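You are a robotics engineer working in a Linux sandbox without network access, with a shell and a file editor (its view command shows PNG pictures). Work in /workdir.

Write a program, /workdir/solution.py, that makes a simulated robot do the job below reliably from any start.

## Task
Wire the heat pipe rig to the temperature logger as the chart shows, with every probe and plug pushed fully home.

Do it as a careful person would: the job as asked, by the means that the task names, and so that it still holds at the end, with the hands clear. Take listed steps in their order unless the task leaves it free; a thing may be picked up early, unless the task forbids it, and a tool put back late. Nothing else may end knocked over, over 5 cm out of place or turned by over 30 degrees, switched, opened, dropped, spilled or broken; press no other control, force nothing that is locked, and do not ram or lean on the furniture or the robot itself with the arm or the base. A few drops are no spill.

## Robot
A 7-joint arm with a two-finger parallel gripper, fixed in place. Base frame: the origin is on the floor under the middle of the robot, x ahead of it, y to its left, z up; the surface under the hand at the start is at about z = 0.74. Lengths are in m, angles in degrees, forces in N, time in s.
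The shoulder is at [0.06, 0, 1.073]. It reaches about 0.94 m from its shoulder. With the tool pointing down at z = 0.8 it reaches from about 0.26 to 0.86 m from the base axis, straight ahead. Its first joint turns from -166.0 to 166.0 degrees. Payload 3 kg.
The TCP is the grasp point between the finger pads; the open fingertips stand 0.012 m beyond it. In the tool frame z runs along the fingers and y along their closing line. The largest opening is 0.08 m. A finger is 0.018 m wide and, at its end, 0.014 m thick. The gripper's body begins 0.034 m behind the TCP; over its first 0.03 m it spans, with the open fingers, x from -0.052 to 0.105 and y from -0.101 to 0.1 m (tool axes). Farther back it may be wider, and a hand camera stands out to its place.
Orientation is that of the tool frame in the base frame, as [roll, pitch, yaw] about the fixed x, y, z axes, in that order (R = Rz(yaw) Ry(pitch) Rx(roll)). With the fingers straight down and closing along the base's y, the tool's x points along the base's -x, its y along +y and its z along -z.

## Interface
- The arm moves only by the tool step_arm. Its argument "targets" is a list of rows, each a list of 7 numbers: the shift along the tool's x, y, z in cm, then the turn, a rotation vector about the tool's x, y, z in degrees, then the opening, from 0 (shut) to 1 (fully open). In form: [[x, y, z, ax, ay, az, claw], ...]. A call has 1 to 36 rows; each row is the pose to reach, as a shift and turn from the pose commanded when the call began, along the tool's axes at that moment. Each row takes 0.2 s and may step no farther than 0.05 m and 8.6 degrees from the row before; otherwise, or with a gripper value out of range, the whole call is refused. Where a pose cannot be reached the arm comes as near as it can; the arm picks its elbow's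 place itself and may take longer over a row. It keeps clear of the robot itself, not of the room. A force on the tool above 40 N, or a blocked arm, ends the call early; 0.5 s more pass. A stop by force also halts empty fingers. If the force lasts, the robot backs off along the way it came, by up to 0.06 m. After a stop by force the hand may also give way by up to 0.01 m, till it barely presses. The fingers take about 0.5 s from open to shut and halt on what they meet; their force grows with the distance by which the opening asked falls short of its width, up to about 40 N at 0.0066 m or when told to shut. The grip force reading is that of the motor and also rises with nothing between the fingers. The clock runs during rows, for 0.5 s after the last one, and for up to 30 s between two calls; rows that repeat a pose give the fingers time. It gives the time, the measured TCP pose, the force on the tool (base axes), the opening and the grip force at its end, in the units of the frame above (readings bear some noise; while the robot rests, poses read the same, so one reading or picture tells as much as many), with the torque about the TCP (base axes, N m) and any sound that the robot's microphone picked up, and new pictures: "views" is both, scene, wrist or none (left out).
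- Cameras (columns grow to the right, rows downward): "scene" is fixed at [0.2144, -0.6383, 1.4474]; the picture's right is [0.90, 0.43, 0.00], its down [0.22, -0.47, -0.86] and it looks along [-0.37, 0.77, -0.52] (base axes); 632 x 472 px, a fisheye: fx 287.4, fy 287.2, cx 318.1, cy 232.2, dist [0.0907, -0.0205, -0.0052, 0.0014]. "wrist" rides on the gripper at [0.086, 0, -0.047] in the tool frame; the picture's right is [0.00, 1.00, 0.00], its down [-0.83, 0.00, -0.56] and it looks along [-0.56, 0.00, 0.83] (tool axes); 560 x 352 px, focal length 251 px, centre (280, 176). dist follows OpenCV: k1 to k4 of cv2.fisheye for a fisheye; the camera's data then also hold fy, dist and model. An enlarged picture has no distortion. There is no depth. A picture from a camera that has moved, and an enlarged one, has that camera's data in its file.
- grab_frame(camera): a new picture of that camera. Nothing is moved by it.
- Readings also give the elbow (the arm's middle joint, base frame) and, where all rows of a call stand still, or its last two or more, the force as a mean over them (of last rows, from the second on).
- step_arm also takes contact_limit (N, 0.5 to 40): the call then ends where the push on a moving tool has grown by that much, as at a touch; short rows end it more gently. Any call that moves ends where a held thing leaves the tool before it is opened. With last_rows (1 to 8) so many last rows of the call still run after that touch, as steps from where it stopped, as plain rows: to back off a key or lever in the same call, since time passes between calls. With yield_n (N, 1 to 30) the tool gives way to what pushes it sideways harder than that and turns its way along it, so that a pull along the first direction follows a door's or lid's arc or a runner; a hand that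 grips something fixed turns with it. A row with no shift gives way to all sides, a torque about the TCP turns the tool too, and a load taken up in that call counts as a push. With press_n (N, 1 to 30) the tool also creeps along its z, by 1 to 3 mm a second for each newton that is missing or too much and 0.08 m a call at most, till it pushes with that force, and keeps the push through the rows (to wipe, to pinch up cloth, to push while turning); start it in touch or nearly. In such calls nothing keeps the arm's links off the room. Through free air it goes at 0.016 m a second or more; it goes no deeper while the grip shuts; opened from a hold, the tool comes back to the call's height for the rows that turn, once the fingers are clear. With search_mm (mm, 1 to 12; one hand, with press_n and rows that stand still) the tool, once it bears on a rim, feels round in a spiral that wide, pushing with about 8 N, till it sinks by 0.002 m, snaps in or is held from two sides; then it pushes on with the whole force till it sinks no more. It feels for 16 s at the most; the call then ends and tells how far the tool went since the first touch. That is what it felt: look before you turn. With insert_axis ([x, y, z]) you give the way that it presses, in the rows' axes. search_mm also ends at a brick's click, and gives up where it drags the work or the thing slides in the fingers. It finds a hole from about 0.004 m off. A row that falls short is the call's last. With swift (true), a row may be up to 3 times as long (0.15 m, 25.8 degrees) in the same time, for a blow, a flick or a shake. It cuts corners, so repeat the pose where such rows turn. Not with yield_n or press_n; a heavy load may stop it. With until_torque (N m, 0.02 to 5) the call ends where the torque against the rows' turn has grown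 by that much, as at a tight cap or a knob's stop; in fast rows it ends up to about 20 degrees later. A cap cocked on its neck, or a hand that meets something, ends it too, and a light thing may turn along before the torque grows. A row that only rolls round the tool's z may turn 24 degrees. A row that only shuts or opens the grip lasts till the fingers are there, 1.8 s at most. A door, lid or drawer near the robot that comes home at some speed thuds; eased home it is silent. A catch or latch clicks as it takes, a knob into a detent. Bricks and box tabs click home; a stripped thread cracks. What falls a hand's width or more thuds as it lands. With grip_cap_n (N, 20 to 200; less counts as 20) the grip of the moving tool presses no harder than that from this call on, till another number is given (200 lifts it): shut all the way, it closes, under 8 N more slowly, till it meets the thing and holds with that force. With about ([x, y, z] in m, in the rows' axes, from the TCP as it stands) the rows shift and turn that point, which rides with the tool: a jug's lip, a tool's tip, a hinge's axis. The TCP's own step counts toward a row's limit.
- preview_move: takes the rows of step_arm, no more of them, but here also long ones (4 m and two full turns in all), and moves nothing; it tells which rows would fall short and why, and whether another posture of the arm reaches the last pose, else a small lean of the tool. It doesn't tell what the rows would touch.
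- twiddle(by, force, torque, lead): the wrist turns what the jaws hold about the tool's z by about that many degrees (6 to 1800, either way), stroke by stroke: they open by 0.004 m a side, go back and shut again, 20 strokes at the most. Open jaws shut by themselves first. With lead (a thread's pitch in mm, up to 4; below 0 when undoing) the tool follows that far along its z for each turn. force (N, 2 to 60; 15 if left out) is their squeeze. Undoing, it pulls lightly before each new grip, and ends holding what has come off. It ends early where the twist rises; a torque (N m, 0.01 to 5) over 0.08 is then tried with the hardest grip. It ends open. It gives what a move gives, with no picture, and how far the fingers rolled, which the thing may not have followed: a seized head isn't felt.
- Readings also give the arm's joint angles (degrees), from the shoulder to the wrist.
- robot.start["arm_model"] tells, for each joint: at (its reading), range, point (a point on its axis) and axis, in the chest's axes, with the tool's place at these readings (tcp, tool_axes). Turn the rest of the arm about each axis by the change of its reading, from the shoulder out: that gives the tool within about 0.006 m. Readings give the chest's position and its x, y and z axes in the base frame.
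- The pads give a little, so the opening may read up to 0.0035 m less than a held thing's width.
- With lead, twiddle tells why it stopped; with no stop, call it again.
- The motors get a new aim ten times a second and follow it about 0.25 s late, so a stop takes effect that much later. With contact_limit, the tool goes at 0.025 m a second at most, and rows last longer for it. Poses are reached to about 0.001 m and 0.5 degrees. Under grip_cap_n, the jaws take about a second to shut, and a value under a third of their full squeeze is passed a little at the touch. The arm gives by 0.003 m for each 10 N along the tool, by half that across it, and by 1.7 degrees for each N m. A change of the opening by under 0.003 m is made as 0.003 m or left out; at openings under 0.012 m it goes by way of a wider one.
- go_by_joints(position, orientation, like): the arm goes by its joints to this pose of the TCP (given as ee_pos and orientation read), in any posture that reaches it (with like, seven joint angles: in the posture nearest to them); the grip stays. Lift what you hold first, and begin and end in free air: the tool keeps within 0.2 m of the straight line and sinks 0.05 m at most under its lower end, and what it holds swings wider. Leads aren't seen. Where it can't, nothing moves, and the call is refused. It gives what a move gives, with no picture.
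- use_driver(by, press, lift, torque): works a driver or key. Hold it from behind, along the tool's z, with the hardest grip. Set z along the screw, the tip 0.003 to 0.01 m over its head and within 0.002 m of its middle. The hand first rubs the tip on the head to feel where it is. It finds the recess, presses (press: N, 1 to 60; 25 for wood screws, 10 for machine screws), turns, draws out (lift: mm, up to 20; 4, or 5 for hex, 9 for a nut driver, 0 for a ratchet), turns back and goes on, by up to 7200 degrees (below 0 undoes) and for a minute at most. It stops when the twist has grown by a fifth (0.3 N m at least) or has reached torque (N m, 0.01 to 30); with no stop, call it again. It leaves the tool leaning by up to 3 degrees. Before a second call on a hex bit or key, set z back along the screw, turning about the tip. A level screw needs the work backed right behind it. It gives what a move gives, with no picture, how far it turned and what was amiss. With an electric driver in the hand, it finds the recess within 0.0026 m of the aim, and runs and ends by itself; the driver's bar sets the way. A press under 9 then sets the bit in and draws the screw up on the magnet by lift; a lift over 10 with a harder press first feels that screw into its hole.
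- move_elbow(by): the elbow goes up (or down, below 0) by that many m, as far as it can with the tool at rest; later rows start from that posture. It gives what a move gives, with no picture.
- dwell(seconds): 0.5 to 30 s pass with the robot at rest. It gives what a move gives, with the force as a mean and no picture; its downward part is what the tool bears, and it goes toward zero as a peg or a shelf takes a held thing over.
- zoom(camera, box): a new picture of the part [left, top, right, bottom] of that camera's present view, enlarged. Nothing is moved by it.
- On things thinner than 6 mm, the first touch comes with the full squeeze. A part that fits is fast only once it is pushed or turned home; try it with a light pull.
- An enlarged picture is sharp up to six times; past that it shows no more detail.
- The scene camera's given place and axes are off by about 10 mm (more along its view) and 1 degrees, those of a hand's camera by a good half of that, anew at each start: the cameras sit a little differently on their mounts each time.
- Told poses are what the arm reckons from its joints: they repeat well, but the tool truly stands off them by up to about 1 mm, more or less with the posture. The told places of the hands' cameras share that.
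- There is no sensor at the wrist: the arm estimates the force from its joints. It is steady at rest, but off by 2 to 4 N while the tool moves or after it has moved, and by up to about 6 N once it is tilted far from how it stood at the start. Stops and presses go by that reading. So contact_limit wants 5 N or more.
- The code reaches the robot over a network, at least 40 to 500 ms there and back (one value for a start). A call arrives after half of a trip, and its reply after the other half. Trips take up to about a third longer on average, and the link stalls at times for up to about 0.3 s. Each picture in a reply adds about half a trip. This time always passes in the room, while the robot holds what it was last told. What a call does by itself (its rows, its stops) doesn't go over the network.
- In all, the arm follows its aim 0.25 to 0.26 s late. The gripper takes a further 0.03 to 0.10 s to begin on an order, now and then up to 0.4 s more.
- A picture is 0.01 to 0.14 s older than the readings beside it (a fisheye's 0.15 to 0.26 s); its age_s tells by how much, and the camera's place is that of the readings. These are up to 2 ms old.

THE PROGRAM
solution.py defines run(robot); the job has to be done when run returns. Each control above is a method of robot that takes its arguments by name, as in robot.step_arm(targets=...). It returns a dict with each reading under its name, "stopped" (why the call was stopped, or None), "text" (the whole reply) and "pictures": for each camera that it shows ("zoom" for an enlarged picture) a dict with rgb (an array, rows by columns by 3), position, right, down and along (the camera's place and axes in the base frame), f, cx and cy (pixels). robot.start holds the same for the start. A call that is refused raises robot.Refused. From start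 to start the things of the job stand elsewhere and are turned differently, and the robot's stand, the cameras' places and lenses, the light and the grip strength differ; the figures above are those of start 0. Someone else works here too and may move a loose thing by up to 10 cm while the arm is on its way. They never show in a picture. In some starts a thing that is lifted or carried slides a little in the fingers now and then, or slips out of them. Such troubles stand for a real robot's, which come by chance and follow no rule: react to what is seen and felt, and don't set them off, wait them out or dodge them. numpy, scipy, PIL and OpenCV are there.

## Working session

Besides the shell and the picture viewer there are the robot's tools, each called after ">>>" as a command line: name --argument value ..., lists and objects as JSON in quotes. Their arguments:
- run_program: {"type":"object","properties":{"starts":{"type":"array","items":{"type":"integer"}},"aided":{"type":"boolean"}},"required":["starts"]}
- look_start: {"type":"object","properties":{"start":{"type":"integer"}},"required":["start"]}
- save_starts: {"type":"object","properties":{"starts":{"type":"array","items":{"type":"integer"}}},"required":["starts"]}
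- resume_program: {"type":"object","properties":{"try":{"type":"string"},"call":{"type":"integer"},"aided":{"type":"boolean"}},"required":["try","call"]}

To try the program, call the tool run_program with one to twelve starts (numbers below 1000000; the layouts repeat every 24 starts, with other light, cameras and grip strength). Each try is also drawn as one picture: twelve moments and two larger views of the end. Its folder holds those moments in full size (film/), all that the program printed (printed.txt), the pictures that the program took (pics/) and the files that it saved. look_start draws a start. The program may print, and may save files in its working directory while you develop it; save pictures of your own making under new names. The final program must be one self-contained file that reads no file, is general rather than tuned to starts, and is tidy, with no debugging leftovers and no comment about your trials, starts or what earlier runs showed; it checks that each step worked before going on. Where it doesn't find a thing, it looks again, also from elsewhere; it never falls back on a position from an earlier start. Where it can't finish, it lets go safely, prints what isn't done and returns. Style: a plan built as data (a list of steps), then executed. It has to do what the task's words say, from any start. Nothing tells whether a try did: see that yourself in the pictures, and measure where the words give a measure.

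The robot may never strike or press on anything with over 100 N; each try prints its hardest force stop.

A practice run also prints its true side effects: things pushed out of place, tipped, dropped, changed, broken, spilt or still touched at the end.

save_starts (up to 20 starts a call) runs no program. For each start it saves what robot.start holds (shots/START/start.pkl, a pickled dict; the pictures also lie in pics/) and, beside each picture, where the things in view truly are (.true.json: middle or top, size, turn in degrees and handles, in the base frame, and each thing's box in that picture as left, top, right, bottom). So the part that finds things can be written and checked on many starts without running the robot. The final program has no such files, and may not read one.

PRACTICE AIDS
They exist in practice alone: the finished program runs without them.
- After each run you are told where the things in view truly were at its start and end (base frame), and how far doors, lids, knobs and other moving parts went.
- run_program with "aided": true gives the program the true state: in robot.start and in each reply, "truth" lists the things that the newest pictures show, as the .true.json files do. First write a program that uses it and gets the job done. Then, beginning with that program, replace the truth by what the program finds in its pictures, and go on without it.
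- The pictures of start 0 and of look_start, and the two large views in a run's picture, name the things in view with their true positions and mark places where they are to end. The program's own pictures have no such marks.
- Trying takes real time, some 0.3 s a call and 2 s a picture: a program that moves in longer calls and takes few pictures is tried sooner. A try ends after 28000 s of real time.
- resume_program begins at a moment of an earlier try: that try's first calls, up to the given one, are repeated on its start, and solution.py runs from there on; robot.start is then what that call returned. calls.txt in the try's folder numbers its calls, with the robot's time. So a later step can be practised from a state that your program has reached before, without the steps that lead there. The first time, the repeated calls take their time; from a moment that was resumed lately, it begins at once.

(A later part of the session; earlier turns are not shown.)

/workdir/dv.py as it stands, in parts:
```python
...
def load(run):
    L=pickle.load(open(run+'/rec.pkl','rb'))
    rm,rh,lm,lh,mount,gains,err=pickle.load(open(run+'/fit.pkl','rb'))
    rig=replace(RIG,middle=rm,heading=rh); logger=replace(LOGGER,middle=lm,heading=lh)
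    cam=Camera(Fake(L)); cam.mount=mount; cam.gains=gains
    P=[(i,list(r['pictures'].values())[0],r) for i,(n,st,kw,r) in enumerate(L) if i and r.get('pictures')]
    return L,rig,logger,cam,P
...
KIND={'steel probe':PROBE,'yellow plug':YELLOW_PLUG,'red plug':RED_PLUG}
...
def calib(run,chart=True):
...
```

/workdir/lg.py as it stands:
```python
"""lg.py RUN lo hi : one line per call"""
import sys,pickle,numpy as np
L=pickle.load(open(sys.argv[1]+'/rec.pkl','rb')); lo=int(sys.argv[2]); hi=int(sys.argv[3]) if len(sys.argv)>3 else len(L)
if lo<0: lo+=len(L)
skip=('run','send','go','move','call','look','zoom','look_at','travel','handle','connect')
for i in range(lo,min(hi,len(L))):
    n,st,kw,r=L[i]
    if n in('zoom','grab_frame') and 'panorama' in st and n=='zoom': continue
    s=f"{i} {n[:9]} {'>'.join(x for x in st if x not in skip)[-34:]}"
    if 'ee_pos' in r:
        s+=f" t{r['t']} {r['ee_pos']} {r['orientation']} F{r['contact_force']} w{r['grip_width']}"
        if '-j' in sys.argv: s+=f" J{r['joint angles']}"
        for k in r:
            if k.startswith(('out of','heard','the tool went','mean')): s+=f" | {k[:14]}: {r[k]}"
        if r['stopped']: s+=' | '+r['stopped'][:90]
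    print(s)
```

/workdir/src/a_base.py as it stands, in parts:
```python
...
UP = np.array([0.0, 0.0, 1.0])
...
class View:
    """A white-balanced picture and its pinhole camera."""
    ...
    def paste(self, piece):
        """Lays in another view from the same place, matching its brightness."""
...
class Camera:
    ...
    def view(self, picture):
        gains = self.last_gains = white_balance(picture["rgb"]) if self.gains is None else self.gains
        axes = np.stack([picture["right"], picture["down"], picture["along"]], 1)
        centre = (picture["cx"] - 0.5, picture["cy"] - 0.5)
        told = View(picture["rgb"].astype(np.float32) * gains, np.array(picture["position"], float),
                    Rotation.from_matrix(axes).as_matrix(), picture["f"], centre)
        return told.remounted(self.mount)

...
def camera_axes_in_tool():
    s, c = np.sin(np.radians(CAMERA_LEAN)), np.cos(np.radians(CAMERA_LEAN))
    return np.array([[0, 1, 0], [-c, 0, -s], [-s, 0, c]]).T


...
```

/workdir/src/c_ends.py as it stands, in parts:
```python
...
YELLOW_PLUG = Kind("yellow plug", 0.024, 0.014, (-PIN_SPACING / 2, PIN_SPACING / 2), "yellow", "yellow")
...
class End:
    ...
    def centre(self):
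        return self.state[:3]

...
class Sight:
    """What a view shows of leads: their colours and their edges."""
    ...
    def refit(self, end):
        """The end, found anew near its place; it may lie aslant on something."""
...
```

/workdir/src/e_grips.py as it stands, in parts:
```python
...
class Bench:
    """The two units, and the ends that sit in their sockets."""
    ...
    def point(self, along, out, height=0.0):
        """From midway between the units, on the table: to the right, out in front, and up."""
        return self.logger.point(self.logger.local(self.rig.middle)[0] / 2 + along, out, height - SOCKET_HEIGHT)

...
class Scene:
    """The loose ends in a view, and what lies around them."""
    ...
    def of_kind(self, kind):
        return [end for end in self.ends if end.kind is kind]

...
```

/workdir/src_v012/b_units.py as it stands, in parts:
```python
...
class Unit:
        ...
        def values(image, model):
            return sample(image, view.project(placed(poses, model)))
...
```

>>> resume_program --try "012_start14" --call 303

```text
start 14: the program ran to its end; ended at 484 s after 16 calls; force stops 0; side effects: none; picture: runs/014_start14/film.png
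truly, at the start (base frame, m): heater lead middle [0.575, 0.299, 0.743]; red plug middle [0.777, 0.139, 0.748], turned -130.0 degrees; thermocouple lead middle [0.578, 0.319, 0.744]; yellow plug middle [0.734, 0.112, 0.75], turned -138.0 degrees; thermocouple lead middle [0.653, 0.164, 0.743]; steel probe middle [0.443, 0.321, 0.748], turned 53.0 degrees; yellow plug middle [0.864, 0.008, 0.748], turned -127.0 degrees; thermocouple lead middle [0.53, 0.152, 0.743]; steel probe middle [0.339, 0.331, 0.748], turned 47.0 degrees; yellow plug middle [0.721, -0.027, 0.748], turned -133.0 degrees; thermocouple lead middle [0.502, 0.123, 0.743]; steel probe middle [0.313, 0.304, 0.748], turned 46.0 degrees; yellow plug middle [0.691, -0.059, 0.748], turned -134.0 degrees
truly, at the end (base frame, m): heater lead middle [0.545, 0.305, 0.756]; red plug middle [0.491, 0.498, 0.782], turned -45.0 degrees; red plug middle [0.742, 0.247, 0.782], turned -45.0 degrees; thermocouple lead middle [0.613, 0.264, 0.764]; steel probe middle [0.532, 0.461, 0.782], turned -45.0 degrees; yellow plug middle [0.814, 0.178, 0.782], turned -45.0 degrees; thermocouple lead middle [0.594, 0.235, 0.757]; steel probe middle [0.571, 0.422, 0.782], turned -45.0 degrees; yellow plug middle [0.779, 0.213, 0.782], turned -45.0 degrees; thermocouple lead middle [0.684, 0.181, 0.765]; steel probe middle [0.61, 0.383, 0.782], turned -45.0 degrees; yellow plug middle [0.885, 0.107, 0.782], turned -45.0 degrees; thermocouple lead middle [0.664, 0.157, 0.759]; steel probe middle [0.648, 0.344, 0.782], turned -45.0 degrees; yellow plug middle [0.85, 0.143, 0.782], turned -45.0 degrees
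27 [0.3504, 0.4211, 0.7549] [180.0, 27.1, -135.1] stopped in row 27: the force on the tool changed by as much as was ask [0.04, 0.25, -0.07] tip 0.0148
30 [0.3498, 0.4195, 0.7552] [-179.9, 30.0, -135.0] stopped in row 26: the force on the tool changed by as much as was ask [-0.3, 0.1, -0.16] tip 0.0149
34 [0.3508, 0.4209, 0.7551] [179.9, 33.9, -135.1] stopped in row 27: the force on the tool changed by as much as was ask [-0.13, -0.03, -0.29] tip 0.015
38 [0.3493, 0.4194, 0.7591] [179.9, 37.4, -134.8] stopped in row 25: the force on the tool changed by as much as was ask [-0.25, 0.13, -0.23] tip 0.015
44 [0.3503, 0.4208, 0.7715] [-179.8, 44.1, -134.8] stopped in row 19: the force on the tool changed by as much as was ask [-0.36, 0.37, -0.05] tip 0.0149
```

```bash
cd /workdir && python lg.py runs/012_start13 438 442 | cut -c1-220; python lg.py runs/012_start13 452 462 | cut -c1-220; python - <<'E'
from dv import *
L=pickle.load(open('runs/012_start13/rec.pkl','rb'))
r=L[441][3]; p=np.array(r['ee_pos']); A=Rotation.from_euler('xyz',r['orientation'],degrees=True).as_matrix()
for t in L[439][3]['truth']:
    if t['name'] in KIND: print(t['name'],np.round((np.array(t['centre'])-p)@A,3),np.round((np.array(t['centre'])+0.008*UP-p)@A,3))
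for s in (0,1,2,3,5,9,10,11,12,13,14,15):
    L,rig,logger,cam,P=load(f'runs/009_start{s}'); r=L[0][3]; A=Rotation.from_euler('xyz',r['orientation'],degrees=True).as_matrix(); w=r['pictures']['wrist']
    told=(np.array(w['position'])-r['ee_pos'])@A
    print(s,np.round(told,4),np.round(np.array(w['along'])@A,3),round(w['f']),'true',np.round(told+camera_axes_in_tool()@cam.mount[:3],4))
E
```

```text
438 step_arm pick_up t674.7 [0.8329, -0.04, 0.8453] [180.0, 23.2, 154.3] F[-2.1, -1.2, 1.2] w0.0798
439 zoom pick_up
440 step_arm pick_up t677.1 [0.8333, -0.0409, 0.7821] [-180.0, 23.5, 157.5] F[-2.7, -2.4, 2.6] w0.0367
441 step_arm pick_up t678.8 [0.8337, -0.0405, 0.771] [-179.7, 23.7, 157.5] F[-3.1, -1.5, 4.5] w0.0367 | stopped in row 2: the force on the tool changed by as much as was asked; the commanded pos
452 step_arm pick_up t692.6 [0.8345, -0.0489, 0.8447] [-180.0, 22.9, 157.2] F[-0.8, -0.8, 1.4] w0.0798
453 zoom pick_up
454 step_arm pick_up t697.4 [0.834, -0.0648, 0.8445] [-180.0, 23.0, -109.1] F[0.6, -0.3, 0.0] w0.0798
455 move_elbo pick_up>raise_elbow t698.8 [0.8345, -0.0641, 0.8451] [-179.9, 23.2, -109.0] F[0.8, -0.3, -1.3] w0.0798 | out of reach, : row 1
456 zoom pick_up
457 step_arm pick_up t703.6 [0.8334, -0.05, 0.8397] [179.9, 23.0, 159.0] F[-1.7, -0.9, 1.9] w0.0798
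458 move_elbo pick_up>raise_elbow t704.8 [0.8333, -0.0499, 0.8398] [179.9, 22.9, 159.0] F[-1.0, -1.7, 1.3] w0.0798 | out of reach, : row 1
459 zoom pick_up
460 step_arm pick_up t707.1 [0.834, -0.0493, 0.7764] [179.8, 23.0, 159.0] F[-1.7, -1.1, 2.2] w0.0367
461 step_arm pick_up t708.9 [0.834, -0.0491, 0.755] [179.9, 23.0, 159.0] F[-0.5, -1.4, 2.2] w0.0367
red plug [ 0.431  0.347 -0.203] [ 0.428  0.347 -0.211]
red plug [ 0.131  0.212 -0.071] [ 0.128  0.212 -0.078]
steel probe [ 0.385  0.328 -0.183] [ 0.381  0.328 -0.19 ]
yellow plug [ 0.046  0.176 -0.033] [ 0.043  0.176 -0.04 ]
steel probe [ 0.338  0.306 -0.162] [ 0.335  0.306 -0.17 ]
yellow plug [ 0.089  0.194 -0.052] [ 0.086  0.194 -0.059]
steel probe [ 0.455  0.139 -0.176] [ 0.452  0.139 -0.183]
yellow plug [ 0.043 -0.068  0.007] [ 0.04  -0.068 -0.001]
steel probe [ 0.291  0.286 -0.141] [ 0.288  0.286 -0.149]
yellow plug [ 0.    -0.009  0.025] [-0.003 -0.009  0.018]
0 [ 0.0852 -0.0004 -0.0473] [-0.563 -0.     0.826] 251 true [ 0.0783  0.0023 -0.0444]
1 [ 0.0852 -0.0001 -0.0471] [-0.563 -0.001  0.827] 251 true [ 0.0903  0.0041 -0.0566]
2 [ 0.0853  0.0007 -0.0472] [-0.562 -0.     0.827] 251 true [ 0.0866  0.0004 -0.0545]
3 [ 0.0864 -0.     -0.047 ] [-0.562 -0.001  0.827] 251 true [ 0.0793  0.0018 -0.0312]
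5 [ 0.0851 -0.0001 -0.0473] [-0.561  0.001  0.828] 251 true [ 0.0826  0.001  -0.0487]
9 [ 0.0848 -0.0001 -0.047 ] [-0.562  0.001  0.827] 251 true [ 0.0887  0.0019 -0.0484]
10 [ 0.0849  0.0005 -0.0475] [-0.561  0.001  0.828] 251 true [ 0.0778  0.0011 -0.0379]
11 [ 0.0863  0.0002 -0.0475] [-0.562  0.     0.827] 251 true [ 0.0899 -0.0042 -0.0523]
12 [ 0.0865 -0.0006 -0.0474] [-0.562  0.001  0.827] 251 true [ 0.0859 -0.0076 -0.0441]
13 [ 0.0865 -0.0004 -0.047 ] [-0.562  0.     0.827] 251 true [ 0.0831  0.0003 -0.0388]
14 [ 0.0853  0.0001 -0.047 ] [-0.562  0.001  0.827] 251 true [ 0.0894  0.0026 -0.0531]
15 [ 0.0863 -0.0004 -0.0471] [-0.562  0.     0.827] 251 true [ 0.0945 -0.0008 -0.0469]
```

```bash
cd /workdir && cat >> dv.py <<'E'
def pano(cam,L,i):
    """the panorama whose grab_frame is the last one at or before call i"""
    k=[j for j in range(i+1) if L[j][0]=='grab_frame' and 'panorama' in L[j][1]][-1]
    pic=lambda j:list(L[j][3]['pictures'].values())[0]
    whole=cam.view(pic(k)); times=3
    large=View(cv2.resize(whole.rgb,None,fx=times,fy=times,interpolation=cv2.INTER_CUBIC),whole.position,whole.axes,whole.focal*times,(whole.centre+0.5)*times-0.5)
    for j in range(k+1,k+7): large.paste(cam.view(pic(j)))
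    return large,L[k][3].get('truth')
E
python - <<'E' 2>&1 | cut -c1-200
from dv import *
L,rig,logger,cam,P=calib('runs/012_start13'); b=Bench(rig,logger)
v,T=pano(cam,L,438); S=Scene(b,v,b.point(0,0.15))
for e in S.of_kind(YELLOW_PLUG): print('survey',np.round(e.state,4),round(e.score,2))
for t in T:
    if t['name']=='yellow plug': print(t['centre'],t['yaw']+90,t['tilt'])
for i in (438,439,440,441,443):
    print(i,[(t['centre'],t['yaw']+90) for t in L[i][3]['truth'] if t['name']=='yellow plug' and t['centre'][2]<0.76])
v2=cam.view(L[439][3]['pictures']['zoom'])
e=min(S.of_kind(YELLOW_PLUG),key=lambda e:np.linalg.norm(e.centre[:2]-[0.833,-0.045]))
f=Sight(v2,e.centre,0.3).refit(e); print(np.round(f.state,4),f.score)
E
```

```text
survey [ 8.369e-01 -4.940e-02  7.484e-01  3.350e+02  0.000e+00  0.000e+00] 0.78
survey [ 7.735e-01 -8.460e-02  7.484e-01  2.830e+02  0.000e+00  0.000e+00] 0.77
[0.85, 0.143, 0.782] 45.0 90
[0.814, 0.178, 0.782] 45.0 90
[0.774, -0.089, 0.748] -76.0 90
[0.839, -0.053, 0.748] -23.0 90
438 [([0.774, -0.089, 0.748], -76.0), ([0.839, -0.053, 0.748], -23.0)]
439 [([0.774, -0.089, 0.748], -76.0), ([0.839, -0.053, 0.748], -23.0)]
440 [([0.774, -0.089, 0.748], -76.0), ([0.839, -0.053, 0.748], -23.0)]
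441 [([0.774, -0.089, 0.748], -76.0), ([0.84, -0.053, 0.748], -23.0)]
443 [([0.774, -0.089, 0.748], -76.0), ([0.841, -0.054, 0.748], -20.0)]
[ 8.369e-01 -4.940e-02  7.484e-01  3.380e+02  0.000e+00  0.000e+00] 0.7938656059267645
```

```bash
cd /workdir && python lg.py runs/012_start3 279 291 | cut -c1-120; python lg.py runs/012_start13 420 439 | cut -c1-260;  python - <<'E'
import pickle
L=pickle.load(open('/workdir/runs/012_start13/rec.pkl','rb'))
print([k for k in L[520][3].keys()])
E
```

```text
279 step_arm pick_up t386.0 [0.7142, 0.0801, 0.825] [-179.7, 23.0, 124.0] F[0.2, 2.5, -0.5] w0.0232
280 step_arm insert t389.4 [0.8654, 0.0169, 0.8244] [179.8, 23.1, -135.6] F[-1.2, 0.3, 0.4] w0.0232
281 move_elbo insert>raise_elbow t390.7 [0.8657, 0.0173, 0.8247] [-179.8, 22.9, -135.3] F[-0.3, -0.4, 0.8] w0.0232 | out
282 zoom insert>look_in_hand
283 step_arm insert t392.8 [0.9009, 0.0527, 0.7896] [-179.9, 22.9, -135.3] F[0.6, -0.4, 0.9] w0.0232
284 zoom insert>look_in_hand
285 step_arm insert>press t403.1 [0.9105, 0.0613, 0.7897] [-179.9, 22.7, -135.5] F[-5.9, -6.2, 1.3] w0.0232 | mean force
286 step_arm insert t404.2 [0.9107, 0.0616, 0.7897] [179.7, 22.7, -135.7] F[-2.0, -7.2, -2.0] w0.0232 | out of reach, : 
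287 step_arm insert t406.4 [0.9115, 0.0626, 0.7896] [179.9, 22.8, -135.6] F[-7.9, -11.3, 0.9] w0.0232
288 step_arm insert t407.4 [0.9115, 0.0626, 0.7896] [179.9, 22.8, -135.6] F[-6.8, -10.5, 0.8] w0.0232
289 step_arm insert t409.8 [0.8676, 0.0224, 0.8256] [179.7, 23.2, -135.2] F[-0.2, 0.0, -1.1] w0.0232
290 step_arm put_aside t412.0 [0.8171, -0.0252, 0.7704] [179.7, 23.2, -135.2] F[-1.1, -0.6, 0.6] w0.0232
420 step_arm pick_up t650.0 [0.845, -0.0313, 0.8457] [-179.8, 22.6, -93.3] F[1.3, -1.6, 0.1] w0.0801
421 zoom pick_up
422 step_arm pick_up t652.2 [0.8444, -0.0337, 0.7829] [-179.8, 22.6, -93.3] F[0.9, -1.3, 0.6] w0.0458
423 step_arm pick_up t654.0 [0.8446, -0.0343, 0.7626] [-179.8, 22.6, -93.4] F[0.1, -0.1, 2.8] w0.0462
424 step_arm pick_up>grip t655.4 [0.8446, -0.0344, 0.763] [-179.2, 22.7, -93.1] F[-1.2, 0.0, 4.6] w0.029 | mean force: [-0.91, -0.16, 4.17]
425 step_arm pick_up t657.1 [0.8444, -0.0338, 0.8259] [-179.5, 22.6, -93.2] F[0.3, -1.8, 0.1] w0.029
426 step_arm lay_down t659.2 [0.8328, -0.0588, 0.773] [-179.6, 22.8, -115.3] F[0.5, 0.0, 0.2] w0.029
427 step_arm lay_down t660.5 [0.833, -0.0587, 0.763] [-179.6, 22.9, -115.2] F[0.0, -0.7, 2.3] w0.029
428 step_arm lay_down>let_go>grip t661.9 [0.8329, -0.0586, 0.762] [-179.6, 22.9, -115.2] F[-0.2, -0.9, 0.8] w0.0381 | mean force: [-0.13, -0.89, 1.5]
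429 step_arm lay_down>let_go t663.4 [0.833, -0.0591, 0.8219] [-179.5, 22.9, -115.2] F[0.0, 0.7, 0.4] w0.0381
430 step_arm survey t667.0 [0.5919, 0.1714, 1.2016] [-179.4, -16.1, -135.5] F[1.8, -0.8, -0.1] w0.0798 | mean force: [0.33, -0.61, -0.24]
431 grab_fram survey>panorama
438 step_arm pick_up t674.7 [0.8329, -0.04, 0.8453] [180.0, 23.2, 154.3] F[-2.1, -1.2, 1.2] w0.0798
['stopped', 'text', 't', 'ee_pos', 'orientation', 'contact_force', 'ft_torque', 'grip_width', 'grasp_force', 'joint angles', 'elbow', 'out of reach, approached as far as the arm can', "joints allow a turn about the tool's z of", 'chest position', 'chest axes', 'stops so far', 'truth', 'pictures']
```

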